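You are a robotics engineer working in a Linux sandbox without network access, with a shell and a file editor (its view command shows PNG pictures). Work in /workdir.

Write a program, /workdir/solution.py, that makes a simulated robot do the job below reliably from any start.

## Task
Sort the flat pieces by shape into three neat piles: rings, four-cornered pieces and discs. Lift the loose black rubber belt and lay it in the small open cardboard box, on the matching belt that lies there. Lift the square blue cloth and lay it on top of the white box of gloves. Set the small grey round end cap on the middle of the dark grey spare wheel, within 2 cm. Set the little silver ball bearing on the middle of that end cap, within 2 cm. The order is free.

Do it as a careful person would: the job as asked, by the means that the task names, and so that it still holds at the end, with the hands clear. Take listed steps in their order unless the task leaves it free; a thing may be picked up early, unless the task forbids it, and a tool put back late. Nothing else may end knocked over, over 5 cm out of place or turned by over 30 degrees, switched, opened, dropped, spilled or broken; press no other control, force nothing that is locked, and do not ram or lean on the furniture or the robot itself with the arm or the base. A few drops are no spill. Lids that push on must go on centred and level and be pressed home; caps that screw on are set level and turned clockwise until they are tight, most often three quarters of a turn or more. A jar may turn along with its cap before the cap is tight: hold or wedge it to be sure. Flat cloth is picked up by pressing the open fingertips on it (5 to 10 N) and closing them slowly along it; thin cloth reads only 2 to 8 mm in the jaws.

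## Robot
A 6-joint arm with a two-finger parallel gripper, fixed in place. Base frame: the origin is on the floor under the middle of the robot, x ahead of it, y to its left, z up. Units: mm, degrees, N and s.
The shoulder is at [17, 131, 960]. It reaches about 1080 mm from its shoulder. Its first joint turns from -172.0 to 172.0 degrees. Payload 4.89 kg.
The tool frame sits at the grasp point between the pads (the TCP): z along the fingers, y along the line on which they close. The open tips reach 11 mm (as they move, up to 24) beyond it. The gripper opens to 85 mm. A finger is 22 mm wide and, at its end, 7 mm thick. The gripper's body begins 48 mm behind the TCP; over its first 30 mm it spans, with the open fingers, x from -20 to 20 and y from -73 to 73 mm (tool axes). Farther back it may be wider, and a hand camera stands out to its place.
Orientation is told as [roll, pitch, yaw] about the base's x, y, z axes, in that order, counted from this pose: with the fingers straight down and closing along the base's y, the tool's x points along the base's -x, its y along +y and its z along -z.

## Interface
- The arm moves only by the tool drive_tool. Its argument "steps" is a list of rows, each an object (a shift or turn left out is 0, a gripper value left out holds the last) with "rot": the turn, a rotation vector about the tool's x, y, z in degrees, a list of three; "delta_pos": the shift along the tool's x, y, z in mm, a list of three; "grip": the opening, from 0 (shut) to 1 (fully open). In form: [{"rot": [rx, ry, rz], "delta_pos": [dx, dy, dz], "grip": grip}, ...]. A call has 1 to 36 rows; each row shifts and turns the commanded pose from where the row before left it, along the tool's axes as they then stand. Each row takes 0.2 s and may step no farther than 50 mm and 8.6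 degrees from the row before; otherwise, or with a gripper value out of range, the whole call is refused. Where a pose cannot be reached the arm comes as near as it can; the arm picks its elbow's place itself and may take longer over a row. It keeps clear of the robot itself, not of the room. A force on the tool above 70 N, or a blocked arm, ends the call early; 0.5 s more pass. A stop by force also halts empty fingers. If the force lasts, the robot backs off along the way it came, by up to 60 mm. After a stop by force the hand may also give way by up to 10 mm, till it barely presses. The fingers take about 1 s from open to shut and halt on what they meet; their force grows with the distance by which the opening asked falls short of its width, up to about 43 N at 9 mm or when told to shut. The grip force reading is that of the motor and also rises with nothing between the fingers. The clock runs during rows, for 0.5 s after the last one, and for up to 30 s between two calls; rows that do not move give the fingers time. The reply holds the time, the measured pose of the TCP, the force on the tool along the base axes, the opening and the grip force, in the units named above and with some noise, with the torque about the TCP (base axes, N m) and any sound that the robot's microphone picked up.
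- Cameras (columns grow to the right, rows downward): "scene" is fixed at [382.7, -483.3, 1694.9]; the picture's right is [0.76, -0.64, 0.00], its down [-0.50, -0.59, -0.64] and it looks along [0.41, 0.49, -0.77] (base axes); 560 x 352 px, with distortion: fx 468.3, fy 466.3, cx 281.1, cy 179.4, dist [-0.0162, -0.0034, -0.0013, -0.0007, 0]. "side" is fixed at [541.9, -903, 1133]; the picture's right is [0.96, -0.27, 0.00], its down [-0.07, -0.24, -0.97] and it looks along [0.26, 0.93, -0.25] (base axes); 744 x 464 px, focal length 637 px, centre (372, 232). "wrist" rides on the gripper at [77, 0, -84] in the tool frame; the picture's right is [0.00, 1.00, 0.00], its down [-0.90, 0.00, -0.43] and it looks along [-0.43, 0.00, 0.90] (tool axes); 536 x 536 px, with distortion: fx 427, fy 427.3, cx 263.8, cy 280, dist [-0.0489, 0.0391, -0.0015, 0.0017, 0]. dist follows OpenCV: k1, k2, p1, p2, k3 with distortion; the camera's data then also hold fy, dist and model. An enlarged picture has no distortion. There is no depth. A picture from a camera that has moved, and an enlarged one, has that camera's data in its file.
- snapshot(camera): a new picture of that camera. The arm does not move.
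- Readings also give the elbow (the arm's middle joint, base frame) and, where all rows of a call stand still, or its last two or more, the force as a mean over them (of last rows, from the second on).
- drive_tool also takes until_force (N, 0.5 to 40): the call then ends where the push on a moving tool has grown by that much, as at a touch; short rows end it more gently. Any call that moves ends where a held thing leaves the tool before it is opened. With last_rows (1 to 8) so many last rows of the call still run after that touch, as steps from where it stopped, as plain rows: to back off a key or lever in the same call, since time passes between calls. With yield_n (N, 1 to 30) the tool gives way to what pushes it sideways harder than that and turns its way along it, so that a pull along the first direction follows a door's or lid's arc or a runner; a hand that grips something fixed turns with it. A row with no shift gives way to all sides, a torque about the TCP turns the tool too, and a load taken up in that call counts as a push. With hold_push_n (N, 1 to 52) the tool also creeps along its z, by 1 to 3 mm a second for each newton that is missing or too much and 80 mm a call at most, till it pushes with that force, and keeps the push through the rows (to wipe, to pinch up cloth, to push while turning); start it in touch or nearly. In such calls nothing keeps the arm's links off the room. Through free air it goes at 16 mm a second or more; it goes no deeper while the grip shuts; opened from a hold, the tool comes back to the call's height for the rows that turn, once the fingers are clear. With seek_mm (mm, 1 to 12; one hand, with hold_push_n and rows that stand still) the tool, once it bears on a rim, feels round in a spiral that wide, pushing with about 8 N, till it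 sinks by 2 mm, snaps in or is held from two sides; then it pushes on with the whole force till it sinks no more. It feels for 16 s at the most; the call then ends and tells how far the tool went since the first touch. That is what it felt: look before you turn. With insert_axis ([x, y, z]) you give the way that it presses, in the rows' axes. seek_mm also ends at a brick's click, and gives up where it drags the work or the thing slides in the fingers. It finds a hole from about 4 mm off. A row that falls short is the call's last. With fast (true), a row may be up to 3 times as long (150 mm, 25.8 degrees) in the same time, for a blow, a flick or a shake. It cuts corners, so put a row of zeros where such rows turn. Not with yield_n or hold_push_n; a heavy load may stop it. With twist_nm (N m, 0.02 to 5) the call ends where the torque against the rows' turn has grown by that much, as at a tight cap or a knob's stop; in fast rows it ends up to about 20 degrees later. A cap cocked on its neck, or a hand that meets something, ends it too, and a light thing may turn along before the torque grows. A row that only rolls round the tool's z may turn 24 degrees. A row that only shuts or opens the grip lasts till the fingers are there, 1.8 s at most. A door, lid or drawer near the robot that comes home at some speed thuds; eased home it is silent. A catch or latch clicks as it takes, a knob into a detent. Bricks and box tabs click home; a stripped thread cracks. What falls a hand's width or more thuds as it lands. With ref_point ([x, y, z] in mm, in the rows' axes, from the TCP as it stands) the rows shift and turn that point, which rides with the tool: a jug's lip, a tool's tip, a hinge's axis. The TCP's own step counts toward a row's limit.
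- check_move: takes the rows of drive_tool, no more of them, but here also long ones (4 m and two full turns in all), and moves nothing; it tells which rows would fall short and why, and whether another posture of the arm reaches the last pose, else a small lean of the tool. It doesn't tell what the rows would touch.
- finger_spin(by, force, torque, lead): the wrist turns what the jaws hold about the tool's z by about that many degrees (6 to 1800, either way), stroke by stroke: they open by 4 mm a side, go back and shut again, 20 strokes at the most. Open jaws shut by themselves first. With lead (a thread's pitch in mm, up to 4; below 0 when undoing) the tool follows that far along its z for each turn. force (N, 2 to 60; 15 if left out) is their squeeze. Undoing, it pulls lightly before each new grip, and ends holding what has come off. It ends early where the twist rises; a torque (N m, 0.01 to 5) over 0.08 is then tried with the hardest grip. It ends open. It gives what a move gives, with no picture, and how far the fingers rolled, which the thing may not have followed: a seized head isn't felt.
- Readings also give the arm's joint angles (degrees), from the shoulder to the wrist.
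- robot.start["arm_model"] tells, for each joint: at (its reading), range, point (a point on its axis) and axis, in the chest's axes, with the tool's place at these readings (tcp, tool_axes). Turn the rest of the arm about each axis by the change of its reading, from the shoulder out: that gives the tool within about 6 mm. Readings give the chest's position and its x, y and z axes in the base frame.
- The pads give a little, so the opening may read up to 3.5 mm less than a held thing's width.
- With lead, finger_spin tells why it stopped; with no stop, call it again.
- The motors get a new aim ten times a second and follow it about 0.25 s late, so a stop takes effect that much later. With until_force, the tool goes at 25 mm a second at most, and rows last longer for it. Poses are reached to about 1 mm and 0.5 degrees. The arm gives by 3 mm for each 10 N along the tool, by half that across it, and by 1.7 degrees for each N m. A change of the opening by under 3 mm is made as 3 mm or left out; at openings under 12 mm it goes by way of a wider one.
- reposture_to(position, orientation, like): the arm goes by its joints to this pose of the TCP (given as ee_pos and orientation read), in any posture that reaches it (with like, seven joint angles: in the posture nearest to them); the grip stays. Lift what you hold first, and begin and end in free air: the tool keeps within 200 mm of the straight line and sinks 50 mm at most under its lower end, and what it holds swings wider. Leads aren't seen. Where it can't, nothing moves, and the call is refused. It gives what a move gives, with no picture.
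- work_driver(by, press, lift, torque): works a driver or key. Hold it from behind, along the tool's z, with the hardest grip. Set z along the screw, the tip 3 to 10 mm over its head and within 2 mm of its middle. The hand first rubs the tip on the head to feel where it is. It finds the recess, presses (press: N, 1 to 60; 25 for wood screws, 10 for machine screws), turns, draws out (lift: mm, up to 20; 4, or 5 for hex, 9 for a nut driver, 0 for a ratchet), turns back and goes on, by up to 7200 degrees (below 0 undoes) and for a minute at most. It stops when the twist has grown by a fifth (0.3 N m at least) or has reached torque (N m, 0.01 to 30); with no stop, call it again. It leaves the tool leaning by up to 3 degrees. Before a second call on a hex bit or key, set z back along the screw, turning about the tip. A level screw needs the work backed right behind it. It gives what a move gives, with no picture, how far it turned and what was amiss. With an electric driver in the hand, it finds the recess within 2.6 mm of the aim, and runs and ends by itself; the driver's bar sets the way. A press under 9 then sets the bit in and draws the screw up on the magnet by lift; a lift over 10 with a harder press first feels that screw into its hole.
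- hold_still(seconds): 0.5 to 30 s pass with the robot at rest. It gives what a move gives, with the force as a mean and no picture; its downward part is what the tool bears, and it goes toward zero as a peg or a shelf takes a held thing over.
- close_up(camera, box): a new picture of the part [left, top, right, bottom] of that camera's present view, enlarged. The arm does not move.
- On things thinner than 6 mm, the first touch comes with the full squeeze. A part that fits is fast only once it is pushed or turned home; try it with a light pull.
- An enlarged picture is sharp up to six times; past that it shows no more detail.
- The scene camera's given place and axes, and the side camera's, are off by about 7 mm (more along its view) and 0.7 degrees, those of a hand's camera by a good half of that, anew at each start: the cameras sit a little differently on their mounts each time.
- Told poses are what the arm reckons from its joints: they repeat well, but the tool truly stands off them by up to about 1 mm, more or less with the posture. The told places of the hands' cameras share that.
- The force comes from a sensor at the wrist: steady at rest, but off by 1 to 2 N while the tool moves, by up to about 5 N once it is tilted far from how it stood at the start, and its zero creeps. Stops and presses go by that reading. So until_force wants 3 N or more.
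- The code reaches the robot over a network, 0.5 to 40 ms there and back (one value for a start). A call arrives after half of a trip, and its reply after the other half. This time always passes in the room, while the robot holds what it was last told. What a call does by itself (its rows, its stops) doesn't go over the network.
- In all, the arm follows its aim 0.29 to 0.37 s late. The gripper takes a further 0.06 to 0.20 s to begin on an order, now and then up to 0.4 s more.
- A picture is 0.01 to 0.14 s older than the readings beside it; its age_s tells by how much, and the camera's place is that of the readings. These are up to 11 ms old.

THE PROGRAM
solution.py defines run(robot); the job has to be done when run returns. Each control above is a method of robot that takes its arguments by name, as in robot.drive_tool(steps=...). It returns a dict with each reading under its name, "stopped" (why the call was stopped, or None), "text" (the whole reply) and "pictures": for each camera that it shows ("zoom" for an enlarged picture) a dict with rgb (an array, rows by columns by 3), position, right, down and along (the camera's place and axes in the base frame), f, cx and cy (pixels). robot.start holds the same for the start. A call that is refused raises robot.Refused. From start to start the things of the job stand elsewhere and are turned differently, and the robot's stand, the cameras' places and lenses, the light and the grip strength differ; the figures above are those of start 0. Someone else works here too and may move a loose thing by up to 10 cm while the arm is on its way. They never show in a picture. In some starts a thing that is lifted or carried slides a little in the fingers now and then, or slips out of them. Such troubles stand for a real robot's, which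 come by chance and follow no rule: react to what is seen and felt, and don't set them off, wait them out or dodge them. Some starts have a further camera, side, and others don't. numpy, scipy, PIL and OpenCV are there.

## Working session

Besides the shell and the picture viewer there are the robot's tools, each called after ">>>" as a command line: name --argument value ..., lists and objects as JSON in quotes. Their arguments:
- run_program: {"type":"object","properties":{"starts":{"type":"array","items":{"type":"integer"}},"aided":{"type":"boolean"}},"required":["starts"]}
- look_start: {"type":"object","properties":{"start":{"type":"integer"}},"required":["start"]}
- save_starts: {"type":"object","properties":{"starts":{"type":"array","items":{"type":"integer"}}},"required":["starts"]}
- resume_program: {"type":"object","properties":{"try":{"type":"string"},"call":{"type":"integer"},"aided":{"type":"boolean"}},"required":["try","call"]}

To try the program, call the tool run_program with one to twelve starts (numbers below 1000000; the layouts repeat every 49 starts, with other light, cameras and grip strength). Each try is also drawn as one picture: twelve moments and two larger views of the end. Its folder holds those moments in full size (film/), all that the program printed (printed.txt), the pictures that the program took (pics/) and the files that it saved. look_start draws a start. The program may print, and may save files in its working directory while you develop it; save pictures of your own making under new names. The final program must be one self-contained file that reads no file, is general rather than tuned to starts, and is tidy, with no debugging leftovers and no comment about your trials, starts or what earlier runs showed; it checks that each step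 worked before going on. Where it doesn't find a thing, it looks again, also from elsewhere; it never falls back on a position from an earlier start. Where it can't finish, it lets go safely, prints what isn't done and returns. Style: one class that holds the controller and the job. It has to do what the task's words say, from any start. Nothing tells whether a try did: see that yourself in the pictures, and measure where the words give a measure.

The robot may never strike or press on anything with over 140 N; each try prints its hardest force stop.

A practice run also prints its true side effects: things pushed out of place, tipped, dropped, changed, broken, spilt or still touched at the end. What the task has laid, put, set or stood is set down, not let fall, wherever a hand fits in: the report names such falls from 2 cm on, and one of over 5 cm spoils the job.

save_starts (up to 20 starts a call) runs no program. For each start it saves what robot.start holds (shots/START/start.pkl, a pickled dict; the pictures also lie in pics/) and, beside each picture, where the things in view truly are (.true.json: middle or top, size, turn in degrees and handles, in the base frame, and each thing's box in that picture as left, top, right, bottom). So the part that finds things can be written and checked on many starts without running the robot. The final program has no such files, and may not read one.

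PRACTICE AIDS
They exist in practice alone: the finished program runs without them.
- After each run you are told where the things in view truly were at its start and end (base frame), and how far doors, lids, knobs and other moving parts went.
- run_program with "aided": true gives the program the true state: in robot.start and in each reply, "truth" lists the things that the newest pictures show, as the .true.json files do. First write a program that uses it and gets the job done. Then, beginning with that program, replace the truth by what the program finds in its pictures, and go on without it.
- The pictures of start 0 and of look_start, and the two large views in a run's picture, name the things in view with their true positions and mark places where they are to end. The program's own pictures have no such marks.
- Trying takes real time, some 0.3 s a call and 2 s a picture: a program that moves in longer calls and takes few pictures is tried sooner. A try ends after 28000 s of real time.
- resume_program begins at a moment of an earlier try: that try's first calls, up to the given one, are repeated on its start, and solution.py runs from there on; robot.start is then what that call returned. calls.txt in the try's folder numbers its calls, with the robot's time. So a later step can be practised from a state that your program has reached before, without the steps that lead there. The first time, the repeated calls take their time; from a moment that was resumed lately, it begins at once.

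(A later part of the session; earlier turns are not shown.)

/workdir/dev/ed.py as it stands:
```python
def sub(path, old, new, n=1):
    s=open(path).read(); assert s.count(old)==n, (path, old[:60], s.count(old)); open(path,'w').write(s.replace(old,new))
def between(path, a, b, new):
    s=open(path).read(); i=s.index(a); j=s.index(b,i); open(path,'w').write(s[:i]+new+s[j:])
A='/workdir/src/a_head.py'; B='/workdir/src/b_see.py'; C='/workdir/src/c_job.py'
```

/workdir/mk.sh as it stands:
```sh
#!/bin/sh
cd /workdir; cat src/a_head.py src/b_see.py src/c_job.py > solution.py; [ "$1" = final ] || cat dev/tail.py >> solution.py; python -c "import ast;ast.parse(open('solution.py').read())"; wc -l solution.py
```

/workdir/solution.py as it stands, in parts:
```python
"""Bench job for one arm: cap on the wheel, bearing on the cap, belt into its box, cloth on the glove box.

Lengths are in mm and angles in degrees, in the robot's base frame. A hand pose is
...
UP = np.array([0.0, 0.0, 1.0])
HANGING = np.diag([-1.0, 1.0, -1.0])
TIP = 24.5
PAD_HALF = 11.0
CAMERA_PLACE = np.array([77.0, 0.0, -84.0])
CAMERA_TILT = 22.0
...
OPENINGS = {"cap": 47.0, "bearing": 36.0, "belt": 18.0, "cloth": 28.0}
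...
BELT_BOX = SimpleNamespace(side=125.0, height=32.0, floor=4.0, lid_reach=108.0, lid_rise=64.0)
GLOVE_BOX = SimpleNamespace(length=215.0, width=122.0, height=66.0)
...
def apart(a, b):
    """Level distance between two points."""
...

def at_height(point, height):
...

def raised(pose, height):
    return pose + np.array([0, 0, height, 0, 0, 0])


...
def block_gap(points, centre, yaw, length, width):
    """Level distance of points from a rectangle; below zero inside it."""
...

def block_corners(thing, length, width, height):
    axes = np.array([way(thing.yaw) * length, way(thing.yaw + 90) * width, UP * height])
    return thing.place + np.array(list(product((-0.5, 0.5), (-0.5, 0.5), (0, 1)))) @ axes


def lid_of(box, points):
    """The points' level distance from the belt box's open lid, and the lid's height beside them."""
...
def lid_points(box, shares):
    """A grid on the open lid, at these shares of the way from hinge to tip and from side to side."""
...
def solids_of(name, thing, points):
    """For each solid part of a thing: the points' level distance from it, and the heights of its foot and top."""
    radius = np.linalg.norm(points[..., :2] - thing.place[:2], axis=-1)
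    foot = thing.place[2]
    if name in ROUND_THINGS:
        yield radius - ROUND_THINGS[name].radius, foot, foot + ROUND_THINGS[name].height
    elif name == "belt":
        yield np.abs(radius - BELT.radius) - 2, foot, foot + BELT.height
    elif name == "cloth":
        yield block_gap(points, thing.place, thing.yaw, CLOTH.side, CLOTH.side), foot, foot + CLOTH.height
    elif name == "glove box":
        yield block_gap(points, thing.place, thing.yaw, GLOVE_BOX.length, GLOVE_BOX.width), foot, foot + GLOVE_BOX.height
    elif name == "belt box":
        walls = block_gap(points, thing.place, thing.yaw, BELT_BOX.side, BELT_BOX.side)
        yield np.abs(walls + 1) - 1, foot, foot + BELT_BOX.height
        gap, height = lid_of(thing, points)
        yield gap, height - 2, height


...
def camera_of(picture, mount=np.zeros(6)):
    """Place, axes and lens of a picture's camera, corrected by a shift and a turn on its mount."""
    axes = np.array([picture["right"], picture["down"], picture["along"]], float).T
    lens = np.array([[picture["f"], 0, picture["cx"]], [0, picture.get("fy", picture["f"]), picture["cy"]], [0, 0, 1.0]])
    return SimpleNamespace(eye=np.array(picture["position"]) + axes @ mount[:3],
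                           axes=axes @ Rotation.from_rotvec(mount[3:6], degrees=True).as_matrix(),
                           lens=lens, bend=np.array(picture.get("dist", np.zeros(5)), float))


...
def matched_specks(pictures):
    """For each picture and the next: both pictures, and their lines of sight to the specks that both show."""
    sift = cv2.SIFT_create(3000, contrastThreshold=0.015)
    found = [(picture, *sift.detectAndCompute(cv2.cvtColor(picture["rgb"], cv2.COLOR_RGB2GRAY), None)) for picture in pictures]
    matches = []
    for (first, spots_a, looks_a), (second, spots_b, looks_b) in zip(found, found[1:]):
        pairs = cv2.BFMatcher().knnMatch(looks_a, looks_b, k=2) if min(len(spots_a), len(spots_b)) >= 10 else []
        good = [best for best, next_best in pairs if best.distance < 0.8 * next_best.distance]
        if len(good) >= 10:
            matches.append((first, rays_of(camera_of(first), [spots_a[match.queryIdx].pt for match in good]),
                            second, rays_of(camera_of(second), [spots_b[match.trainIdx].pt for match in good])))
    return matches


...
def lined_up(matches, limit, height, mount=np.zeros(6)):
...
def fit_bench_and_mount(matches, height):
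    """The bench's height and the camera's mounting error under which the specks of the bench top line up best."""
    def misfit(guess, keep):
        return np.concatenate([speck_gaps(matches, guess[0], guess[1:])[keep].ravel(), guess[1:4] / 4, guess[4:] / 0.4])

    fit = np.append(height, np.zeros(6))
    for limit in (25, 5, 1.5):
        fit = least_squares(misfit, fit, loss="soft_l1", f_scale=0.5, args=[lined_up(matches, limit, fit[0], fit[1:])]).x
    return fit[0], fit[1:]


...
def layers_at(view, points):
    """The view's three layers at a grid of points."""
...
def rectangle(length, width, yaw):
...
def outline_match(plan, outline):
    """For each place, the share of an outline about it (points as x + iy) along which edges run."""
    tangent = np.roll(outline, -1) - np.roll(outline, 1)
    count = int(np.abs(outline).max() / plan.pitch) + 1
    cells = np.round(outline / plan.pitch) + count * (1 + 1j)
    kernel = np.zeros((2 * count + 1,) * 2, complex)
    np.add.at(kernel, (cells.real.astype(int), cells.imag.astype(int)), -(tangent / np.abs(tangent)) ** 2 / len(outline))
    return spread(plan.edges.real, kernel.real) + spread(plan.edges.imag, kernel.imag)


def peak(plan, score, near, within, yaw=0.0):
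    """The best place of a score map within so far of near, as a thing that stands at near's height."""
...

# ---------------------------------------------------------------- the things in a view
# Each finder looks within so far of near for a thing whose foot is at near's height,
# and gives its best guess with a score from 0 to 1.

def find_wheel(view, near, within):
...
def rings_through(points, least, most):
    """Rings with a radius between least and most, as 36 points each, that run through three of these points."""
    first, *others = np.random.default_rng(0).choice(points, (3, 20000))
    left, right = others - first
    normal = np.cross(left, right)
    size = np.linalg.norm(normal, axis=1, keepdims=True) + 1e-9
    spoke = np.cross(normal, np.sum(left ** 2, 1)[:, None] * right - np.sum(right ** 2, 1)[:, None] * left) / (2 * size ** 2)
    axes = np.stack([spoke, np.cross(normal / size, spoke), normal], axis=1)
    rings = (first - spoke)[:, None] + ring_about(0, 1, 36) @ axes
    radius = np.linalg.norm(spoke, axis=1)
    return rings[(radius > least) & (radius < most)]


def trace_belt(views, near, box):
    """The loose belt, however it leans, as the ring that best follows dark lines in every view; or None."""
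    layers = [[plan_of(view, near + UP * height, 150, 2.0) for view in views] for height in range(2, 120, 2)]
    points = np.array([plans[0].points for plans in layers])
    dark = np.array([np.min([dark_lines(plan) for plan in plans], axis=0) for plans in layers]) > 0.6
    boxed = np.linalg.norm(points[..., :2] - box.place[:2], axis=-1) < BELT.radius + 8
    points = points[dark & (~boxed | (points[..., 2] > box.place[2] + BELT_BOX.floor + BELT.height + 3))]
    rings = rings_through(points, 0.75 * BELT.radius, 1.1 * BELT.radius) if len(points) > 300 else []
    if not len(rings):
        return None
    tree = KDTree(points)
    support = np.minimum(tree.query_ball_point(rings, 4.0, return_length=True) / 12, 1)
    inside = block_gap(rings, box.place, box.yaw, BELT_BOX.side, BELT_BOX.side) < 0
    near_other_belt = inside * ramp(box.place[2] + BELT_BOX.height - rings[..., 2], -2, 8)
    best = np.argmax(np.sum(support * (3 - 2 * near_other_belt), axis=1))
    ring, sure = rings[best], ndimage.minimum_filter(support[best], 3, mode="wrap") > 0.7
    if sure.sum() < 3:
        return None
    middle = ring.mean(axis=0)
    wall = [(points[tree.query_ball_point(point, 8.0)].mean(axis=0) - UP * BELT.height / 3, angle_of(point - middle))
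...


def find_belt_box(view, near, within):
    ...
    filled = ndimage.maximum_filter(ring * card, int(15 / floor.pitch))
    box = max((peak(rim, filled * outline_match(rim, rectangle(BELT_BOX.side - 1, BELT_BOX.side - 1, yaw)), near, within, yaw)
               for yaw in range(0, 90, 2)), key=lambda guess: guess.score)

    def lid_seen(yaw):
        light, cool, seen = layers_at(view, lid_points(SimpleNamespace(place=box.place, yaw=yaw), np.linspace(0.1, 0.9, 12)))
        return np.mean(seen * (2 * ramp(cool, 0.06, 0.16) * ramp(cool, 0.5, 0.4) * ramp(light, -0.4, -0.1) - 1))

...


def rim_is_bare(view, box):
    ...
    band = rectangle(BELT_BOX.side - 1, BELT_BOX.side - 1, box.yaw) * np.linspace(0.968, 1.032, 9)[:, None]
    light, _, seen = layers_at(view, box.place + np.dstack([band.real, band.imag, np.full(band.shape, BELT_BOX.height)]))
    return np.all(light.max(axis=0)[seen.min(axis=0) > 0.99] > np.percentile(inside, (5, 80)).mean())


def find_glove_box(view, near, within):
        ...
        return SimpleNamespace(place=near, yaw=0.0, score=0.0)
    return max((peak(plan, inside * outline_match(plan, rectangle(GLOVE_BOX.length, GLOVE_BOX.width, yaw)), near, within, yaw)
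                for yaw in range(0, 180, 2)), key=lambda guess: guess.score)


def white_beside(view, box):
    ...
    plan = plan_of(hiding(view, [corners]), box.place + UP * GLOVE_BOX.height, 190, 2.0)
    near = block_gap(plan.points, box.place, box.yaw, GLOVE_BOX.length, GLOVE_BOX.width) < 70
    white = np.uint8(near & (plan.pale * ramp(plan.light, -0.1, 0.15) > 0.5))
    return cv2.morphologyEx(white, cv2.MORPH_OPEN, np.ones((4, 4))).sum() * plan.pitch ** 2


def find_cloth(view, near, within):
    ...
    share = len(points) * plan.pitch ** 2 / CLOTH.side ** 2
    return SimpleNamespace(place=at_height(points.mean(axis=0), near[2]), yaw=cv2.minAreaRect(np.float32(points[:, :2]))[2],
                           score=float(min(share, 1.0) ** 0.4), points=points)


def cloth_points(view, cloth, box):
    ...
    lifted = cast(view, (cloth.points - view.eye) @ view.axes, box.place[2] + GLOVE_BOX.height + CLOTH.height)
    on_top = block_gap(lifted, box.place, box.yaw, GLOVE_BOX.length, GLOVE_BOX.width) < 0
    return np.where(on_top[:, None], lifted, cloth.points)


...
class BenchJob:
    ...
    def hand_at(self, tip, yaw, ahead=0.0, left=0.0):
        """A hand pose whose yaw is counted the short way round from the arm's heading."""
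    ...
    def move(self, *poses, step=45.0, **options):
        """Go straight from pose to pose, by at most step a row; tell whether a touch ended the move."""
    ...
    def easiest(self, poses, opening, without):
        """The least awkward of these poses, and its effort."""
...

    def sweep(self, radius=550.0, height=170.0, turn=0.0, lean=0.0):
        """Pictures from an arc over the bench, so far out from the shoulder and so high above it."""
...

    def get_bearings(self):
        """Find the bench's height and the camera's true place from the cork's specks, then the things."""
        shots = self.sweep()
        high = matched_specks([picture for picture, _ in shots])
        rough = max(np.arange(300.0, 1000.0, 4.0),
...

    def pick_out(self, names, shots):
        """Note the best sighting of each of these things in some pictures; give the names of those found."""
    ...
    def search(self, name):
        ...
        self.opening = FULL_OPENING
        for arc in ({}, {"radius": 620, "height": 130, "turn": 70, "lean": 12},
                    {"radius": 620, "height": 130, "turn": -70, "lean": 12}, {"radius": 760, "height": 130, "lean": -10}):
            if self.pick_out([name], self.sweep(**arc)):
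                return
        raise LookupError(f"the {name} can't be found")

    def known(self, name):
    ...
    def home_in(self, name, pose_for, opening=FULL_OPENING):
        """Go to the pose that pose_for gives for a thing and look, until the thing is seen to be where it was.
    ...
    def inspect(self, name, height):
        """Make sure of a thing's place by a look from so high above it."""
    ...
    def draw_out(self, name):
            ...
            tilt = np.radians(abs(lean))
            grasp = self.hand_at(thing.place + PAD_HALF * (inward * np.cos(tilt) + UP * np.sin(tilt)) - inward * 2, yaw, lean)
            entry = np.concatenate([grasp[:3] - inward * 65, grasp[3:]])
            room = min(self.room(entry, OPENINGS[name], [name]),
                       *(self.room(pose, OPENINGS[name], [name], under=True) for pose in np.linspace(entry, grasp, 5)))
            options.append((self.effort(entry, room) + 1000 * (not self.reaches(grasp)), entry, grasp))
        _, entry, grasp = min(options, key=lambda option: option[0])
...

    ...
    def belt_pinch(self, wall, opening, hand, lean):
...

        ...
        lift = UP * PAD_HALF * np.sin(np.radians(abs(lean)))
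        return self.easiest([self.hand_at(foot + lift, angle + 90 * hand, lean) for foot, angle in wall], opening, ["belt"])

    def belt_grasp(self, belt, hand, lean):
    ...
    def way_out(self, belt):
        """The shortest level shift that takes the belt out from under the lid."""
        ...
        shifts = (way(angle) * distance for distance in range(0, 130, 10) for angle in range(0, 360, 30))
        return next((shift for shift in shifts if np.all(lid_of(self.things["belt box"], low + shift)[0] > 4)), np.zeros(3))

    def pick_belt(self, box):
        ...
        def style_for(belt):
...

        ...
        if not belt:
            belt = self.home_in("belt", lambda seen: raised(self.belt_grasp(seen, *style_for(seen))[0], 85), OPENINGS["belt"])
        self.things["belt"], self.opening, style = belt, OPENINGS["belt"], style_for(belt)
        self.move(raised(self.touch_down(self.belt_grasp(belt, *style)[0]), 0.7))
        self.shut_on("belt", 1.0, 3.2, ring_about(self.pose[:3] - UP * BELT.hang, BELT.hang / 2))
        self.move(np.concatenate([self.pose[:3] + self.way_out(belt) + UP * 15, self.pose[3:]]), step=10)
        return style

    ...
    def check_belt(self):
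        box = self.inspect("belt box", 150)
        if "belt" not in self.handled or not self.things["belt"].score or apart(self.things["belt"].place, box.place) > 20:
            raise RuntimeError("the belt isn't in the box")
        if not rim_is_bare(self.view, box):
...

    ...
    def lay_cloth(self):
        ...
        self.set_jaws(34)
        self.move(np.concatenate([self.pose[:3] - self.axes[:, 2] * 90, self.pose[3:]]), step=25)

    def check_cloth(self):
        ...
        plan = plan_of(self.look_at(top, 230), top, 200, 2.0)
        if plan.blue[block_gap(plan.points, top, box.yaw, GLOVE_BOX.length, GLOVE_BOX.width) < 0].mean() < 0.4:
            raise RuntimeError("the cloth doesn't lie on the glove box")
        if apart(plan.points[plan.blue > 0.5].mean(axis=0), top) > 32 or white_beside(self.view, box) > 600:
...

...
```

```bash
cd /workdir; python - <<'EOF'
exec(open('/workdir/dev/ed.py').read())
sub(A,'''"""Bench job for one arm: cap on the wheel, bearing on the cap, belt into its box, cloth on the glove box.
''','''"""Sort the flat pieces on a bench into three piles, with one arm and its hand camera.

Rings: the loose belt goes on the belt in the cardboard box. Four-cornered pieces: the cloth goes on the
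glove box. Discs: the end cap goes on the middle of the spare wheel, and the bearing on the middle of the cap.
''')
sub(A,'''        yield block_gap(points, thing.place, thing.yaw, GLOVE_BOX.length, GLOVE_BOX.width), foot, foot + GLOVE_BOX.height
''','''        yield glove_box_gap(points, thing), foot, foot + GLOVE_BOX.height
''')
sub(A,'''        walls = block_gap(points, thing.place, thing.yaw, BELT_BOX.side, BELT_BOX.side)
        yield np.abs(walls + 1) - 1, foot, foot + BELT_BOX.height
''','''        yield np.abs(belt_box_gap(points, thing) + 1) - 1, foot, foot + BELT_BOX.height
''')
sub(A,'''def block_corners(''','''def glove_box_gap(points, box):
    return block_gap(points, box.place, box.yaw, GLOVE_BOX.length, GLOVE_BOX.width)


def belt_box_gap(points, box):
    return block_gap(points, box.place, box.yaw, BELT_BOX.side, BELT_BOX.side)


def block_corners(''')
sub(A,'''TIP = 24.5
PAD_HALF = 11.0
''','''TIP = 24.5  # from the TCP to the ends of the shut fingers
PAD_HALF = 11.0  # half a finger's width
''')
sub(A,'''HANGING = np.diag([-1.0, 1.0, -1.0])
''','''HANGING = np.diag([-1.0, 1.0, -1.0])  # the tool's axes with the fingers straight down
''')
sub(B,'''    lens = np.array([[picture["f"], 0, picture["cx"]], [0, picture.get("fy", picture["f"]), picture["cy"]], [0, 0, 1.0]])
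''','''    lens = np.array([[picture["f"], 0, picture["cx"]],
                     [0, picture.get("fy", picture["f"]), picture["cy"]],
                     [0, 0, 1.0]])
''')
sub(B,'''    found = [(picture, *sift.detectAndCompute(cv2.cvtColor(picture["rgb"], cv2.COLOR_RGB2GRAY), None)) for picture in pictures]
''','''    found = [(picture, *sift.detectAndCompute(cv2.cvtColor(picture["rgb"], cv2.COLOR_RGB2GRAY), None))
             for picture in pictures]
''')
sub(B,'''        fit = least_squares(misfit, fit, loss="soft_l1", f_scale=0.5, args=[lined_up(matches, limit, fit[0], fit[1:])]).x
''','''        keep = lined_up(matches, limit, fit[0], fit[1:])
        fit = least_squares(misfit, fit, loss="soft_l1", f_scale=0.5, args=[keep]).x
''')
sub(B,'''    np.add.at(kernel, (cells.real.astype(int), cells.imag.astype(int)), -(tangent / np.abs(tangent)) ** 2 / len(outline))
''','''    expected = -(tangent / np.abs(tangent)) ** 2
    np.add.at(kernel, (cells.real.astype(int), cells.imag.astype(int)), expected / len(outline))
''')
sub(B,'''    spoke = np.cross(normal, np.sum(left ** 2, 1)[:, None] * right - np.sum(right ** 2, 1)[:, None] * left) / (2 * size ** 2)
''','''    blend = np.sum(left ** 2, 1)[:, None] * right - np.sum(right ** 2, 1)[:, None] * left
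    spoke = np.cross(normal, blend) / (2 * size ** 2)
''')
sub(B,'''    inside = block_gap(rings, box.place, box.yaw, BELT_BOX.side, BELT_BOX.side) < 0
''','''    inside = belt_box_gap(rings, box) < 0
''')
sub(B,'''    box = max((peak(rim, filled * outline_match(rim, rectangle(BELT_BOX.side - 1, BELT_BOX.side - 1, yaw)), near, within, yaw)
               for yaw in range(0, 90, 2)), key=lambda guess: guess.score)

    def lid_seen(yaw):
        light, cool, seen = layers_at(view, lid_points(SimpleNamespace(place=box.place, yaw=yaw), np.linspace(0.1, 0.9, 12)))
''','''    box = best_rectangle(rim, filled, BELT_BOX.side - 1, BELT_BOX.side - 1, near, within)

    def lid_seen(yaw):
        lid = lid_points(SimpleNamespace(place=box.place, yaw=yaw), np.linspace(0.1, 0.9, 12))
        light, cool, seen = layers_at(view, lid)
''')
sub(B,'''    return max((peak(plan, inside * outline_match(plan, rectangle(GLOVE_BOX.length, GLOVE_BOX.width, yaw)), near, within, yaw)
                for yaw in range(0, 180, 2)), key=lambda guess: guess.score)
''','''    return best_rectangle(plan, inside, GLOVE_BOX.length, GLOVE_BOX.width, near, within)
''')
sub(B,'''

# ---------------------------------------------------------------- the things in a view
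''','''

def best_rectangle(plan, weight, length, width, near, within):
    """The place and turn at which a rectangle's outline matches best, with each place weighted."""
    return max((peak(plan, weight * outline_match(plan, rectangle(length, width, yaw)), near, within, yaw)
                for yaw in range(0, 90 if length == width else 180, 2)), key=lambda guess: guess.score)


# ---------------------------------------------------------------- the things in a view
''')
sub(B,'''    light, _, seen = layers_at(view, box.place + np.dstack([band.real, band.imag, np.full(band.shape, BELT_BOX.height)]))
''','''    rim = box.place + np.dstack([band.real, band.imag, np.full(band.shape, BELT_BOX.height)])
    light, _, seen = layers_at(view, rim)
''')
sub(B,'''    near = block_gap(plan.points, box.place, box.yaw, GLOVE_BOX.length, GLOVE_BOX.width) < 70
''','''    near = glove_box_gap(plan.points, box) < 70
''')
sub(B,'''    return SimpleNamespace(place=at_height(points.mean(axis=0), near[2]), yaw=cv2.minAreaRect(np.float32(points[:, :2]))[2],
                           score=float(min(share, 1.0) ** 0.4), points=points)
''','''    return SimpleNamespace(place=at_height(points.mean(axis=0), near[2]), score=float(min(share, 1.0) ** 0.4),
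                           yaw=cv2.minAreaRect(np.float32(points[:, :2]))[2], points=points)
''')
sub(B,'''    on_top = block_gap(lifted, box.place, box.yaw, GLOVE_BOX.length, GLOVE_BOX.width) < 0
''','''    on_top = glove_box_gap(lifted, box) < 0
''')
sub(C,'''        for arc in ({}, {"radius": 620, "height": 130, "turn": 70, "lean": 12},
                    {"radius": 620, "height": 130, "turn": -70, "lean": 12}, {"radius": 760, "height": 130, "lean": -10}):
            if self.pick_out([name], self.sweep(**arc)):
                return
        raise LookupError(f"the {name} can't be found")
''','''        if not any(self.pick_out([name], self.sweep(*arc)) for arc in ARCS):
            raise LookupError(f"the {name} can't be found")
''')
sub(C,'''    def sweep(self, radius=550.0, height=170.0, turn=0.0, lean=0.0):''','''    def sweep(self, radius, height, turn, lean):''')
sub(C,'''        shots = self.sweep()
''','''        shots = self.sweep(*ARCS[0])
''')
sub(A,'''
WHEEL = ''','''ARCS = ((550, 170, 0, 0), (620, 130, 70, 12), (620, 130, -70, 12), (760, 130, 0, -10))  # radius, height, turn, lean

WHEEL = ''')
sub(C,'''            grasp = self.hand_at(thing.place + PAD_HALF * (inward * np.cos(tilt) + UP * np.sin(tilt)) - inward * 2, yaw, lean)
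            entry = np.concatenate([grasp[:3] - inward * 65, grasp[3:]])
            room = min(self.room(entry, OPENINGS[name], [name]),
                       *(self.room(pose, OPENINGS[name], [name], under=True) for pose in np.linspace(entry, grasp, 5)))
''','''            tip = thing.place + PAD_HALF * (inward * np.cos(tilt) + UP * np.sin(tilt)) - inward * 2
            grasp = self.hand_at(tip, yaw, lean)
            entry = shifted(grasp, -inward * 65)
            room = min(self.room(entry, OPENINGS[name], [name]),
                       *(self.room(pose, OPENINGS[name], [name], under=True) for pose in np.linspace(entry, grasp, 5)))
''')
sub(A,'''def raised(pose, height):
    return pose + np.array([0, 0, height, 0, 0, 0])
''','''def shifted(pose, shift):
    return pose + np.array([*shift, 0, 0, 0])


def raised(pose, height):
    return shifted(pose, UP * height)
''')
sub(C,'''        self.move(np.concatenate([self.pose[:3] + self.way_out(belt) + UP * 15, self.pose[3:]]), step=10)
''','''        self.move(shifted(self.pose, self.way_out(belt) + UP * 15), step=10)
''')
sub(C,'''        self.move(np.concatenate([self.pose[:3] - self.axes[:, 2] * 90, self.pose[3:]]), step=25)
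''','''        self.move(shifted(self.pose, -self.axes[:, 2] * 90), step=25)
''')
sub(C,'''        return self.easiest([self.hand_at(foot + lift, angle + 90 * hand, lean) for foot, angle in wall], opening, ["belt"])
''','''        poses = [self.hand_at(foot + lift, angle + 90 * hand, lean) for foot, angle in wall]
        return self.easiest(poses, opening, ["belt"])
''')
sub(C,'''        return next((shift for shift in shifts if np.all(lid_of(self.things["belt box"], low + shift)[0] > 4)), np.zeros(3))
''','''        free = (shift for shift in shifts if np.all(lid_of(self.things["belt box"], low + shift)[0] > 4))
        return next(free, np.zeros(3))
''')
sub(C,'''            belt = self.home_in("belt", lambda seen: raised(self.belt_grasp(seen, *style_for(seen))[0], 85), OPENINGS["belt"])
''','''            belt = self.home_in("belt", lambda seen: raised(self.belt_grasp(seen, *style_for(seen))[0], 85),
                                OPENINGS["belt"])
''')
sub(C,'''        box = self.inspect("belt box", 150)
        if "belt" not in self.handled or not self.things["belt"].score or apart(self.things["belt"].place, box.place) > 20:
''','''        box, belt = self.inspect("belt box", 150), self.things.get("belt")
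        if "belt" not in self.handled or not belt.score or apart(belt.place, box.place) > 20:
''')
sub(C,'''        if plan.blue[block_gap(plan.points, top, box.yaw, GLOVE_BOX.length, GLOVE_BOX.width) < 0].mean() < 0.4:
''','''        if plan.blue[glove_box_gap(plan.points, box) < 0].mean() < 0.4:
''')
EOF
./mk.sh final; grep -n "" solution.py | awk '{i=index($0,":"); if (length($0)-i>120) print}'; sed -n 1,45p solution.py
```

```text
1190 solution.py
"""Sort the flat pieces on a bench into three piles, with one arm and its hand camera.

Rings: the loose belt goes on the belt in the cardboard box. Four-cornered pieces: the cloth goes on the
glove box. Discs: the end cap goes on the middle of the spare wheel, and the bearing on the middle of the cap.

Lengths are in mm and angles in degrees, in the robot's base frame. A hand pose is
[x, y, z, yaw, lean ahead, lean left], where x, y, z is the point between the shut fingertips.
"""
from itertools import product
from types import SimpleNamespace

import cv2
import numpy as np
from scipy import ndimage
from scipy.optimize import least_squares
from scipy.spatial import KDTree
from scipy.spatial.transform import Rotation

UP = np.array([0.0, 0.0, 1.0])
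HANGING = np.diag([-1.0, 1.0, -1.0])  # the tool's axes with the fingers straight down
TIP = 24.5  # from the TCP to the ends of the shut fingers
PAD_HALF = 11.0  # half a finger's width
CAMERA_PLACE = np.array([77.0, 0.0, -84.0])
CAMERA_TILT = 22.0
FULL_OPENING = 85.0
OPENINGS = {"cap": 47.0, "bearing": 36.0, "belt": 18.0, "cloth": 28.0}
LEANS = (0, 4, -4, 8, -8, 12, -12, 16, -16, 20, -20, 25, -25)
ARCS = ((550, 170, 0, 0), (620, 130, 70, 12), (620, 130, -70, 12), (760, 130, 0, -10))  # radius, height, turn, lean

WHEEL = SimpleNamespace(radius=50.5, height=23.0)
CAP = SimpleNamespace(radius=17.5, height=15.0, flange=3.0, boss=14.0)
BEARING = SimpleNamespace(radius=11.0, height=7.0, bore=4.0)
BELT = SimpleNamespace(radius=53.5, height=12.0, hang=115.0)
BELT_BOX = SimpleNamespace(side=125.0, height=32.0, floor=4.0, lid_reach=108.0, lid_rise=64.0)
GLOVE_BOX = SimpleNamespace(length=215.0, width=122.0, height=66.0)
CLOTH = SimpleNamespace(side=225.0, height=4.0, hang=280.0)
ROUND_THINGS = {"wheel": WHEEL, "cap": CAP, "bearing": BEARING}
STACK = tuple(ROUND_THINGS)


# ---------------------------------------------------------------- geometry

def way(angle):
    """Level unit vector at this angle."""
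    return np.array([np.cos(np.radians(angle)), np.sin(np.radians(angle)), 0.0])
```

```bash
cd /workdir; ./mk.sh; rm -rf src_v3; cp -r src src_v3
```

```text
1245 solution.py
```

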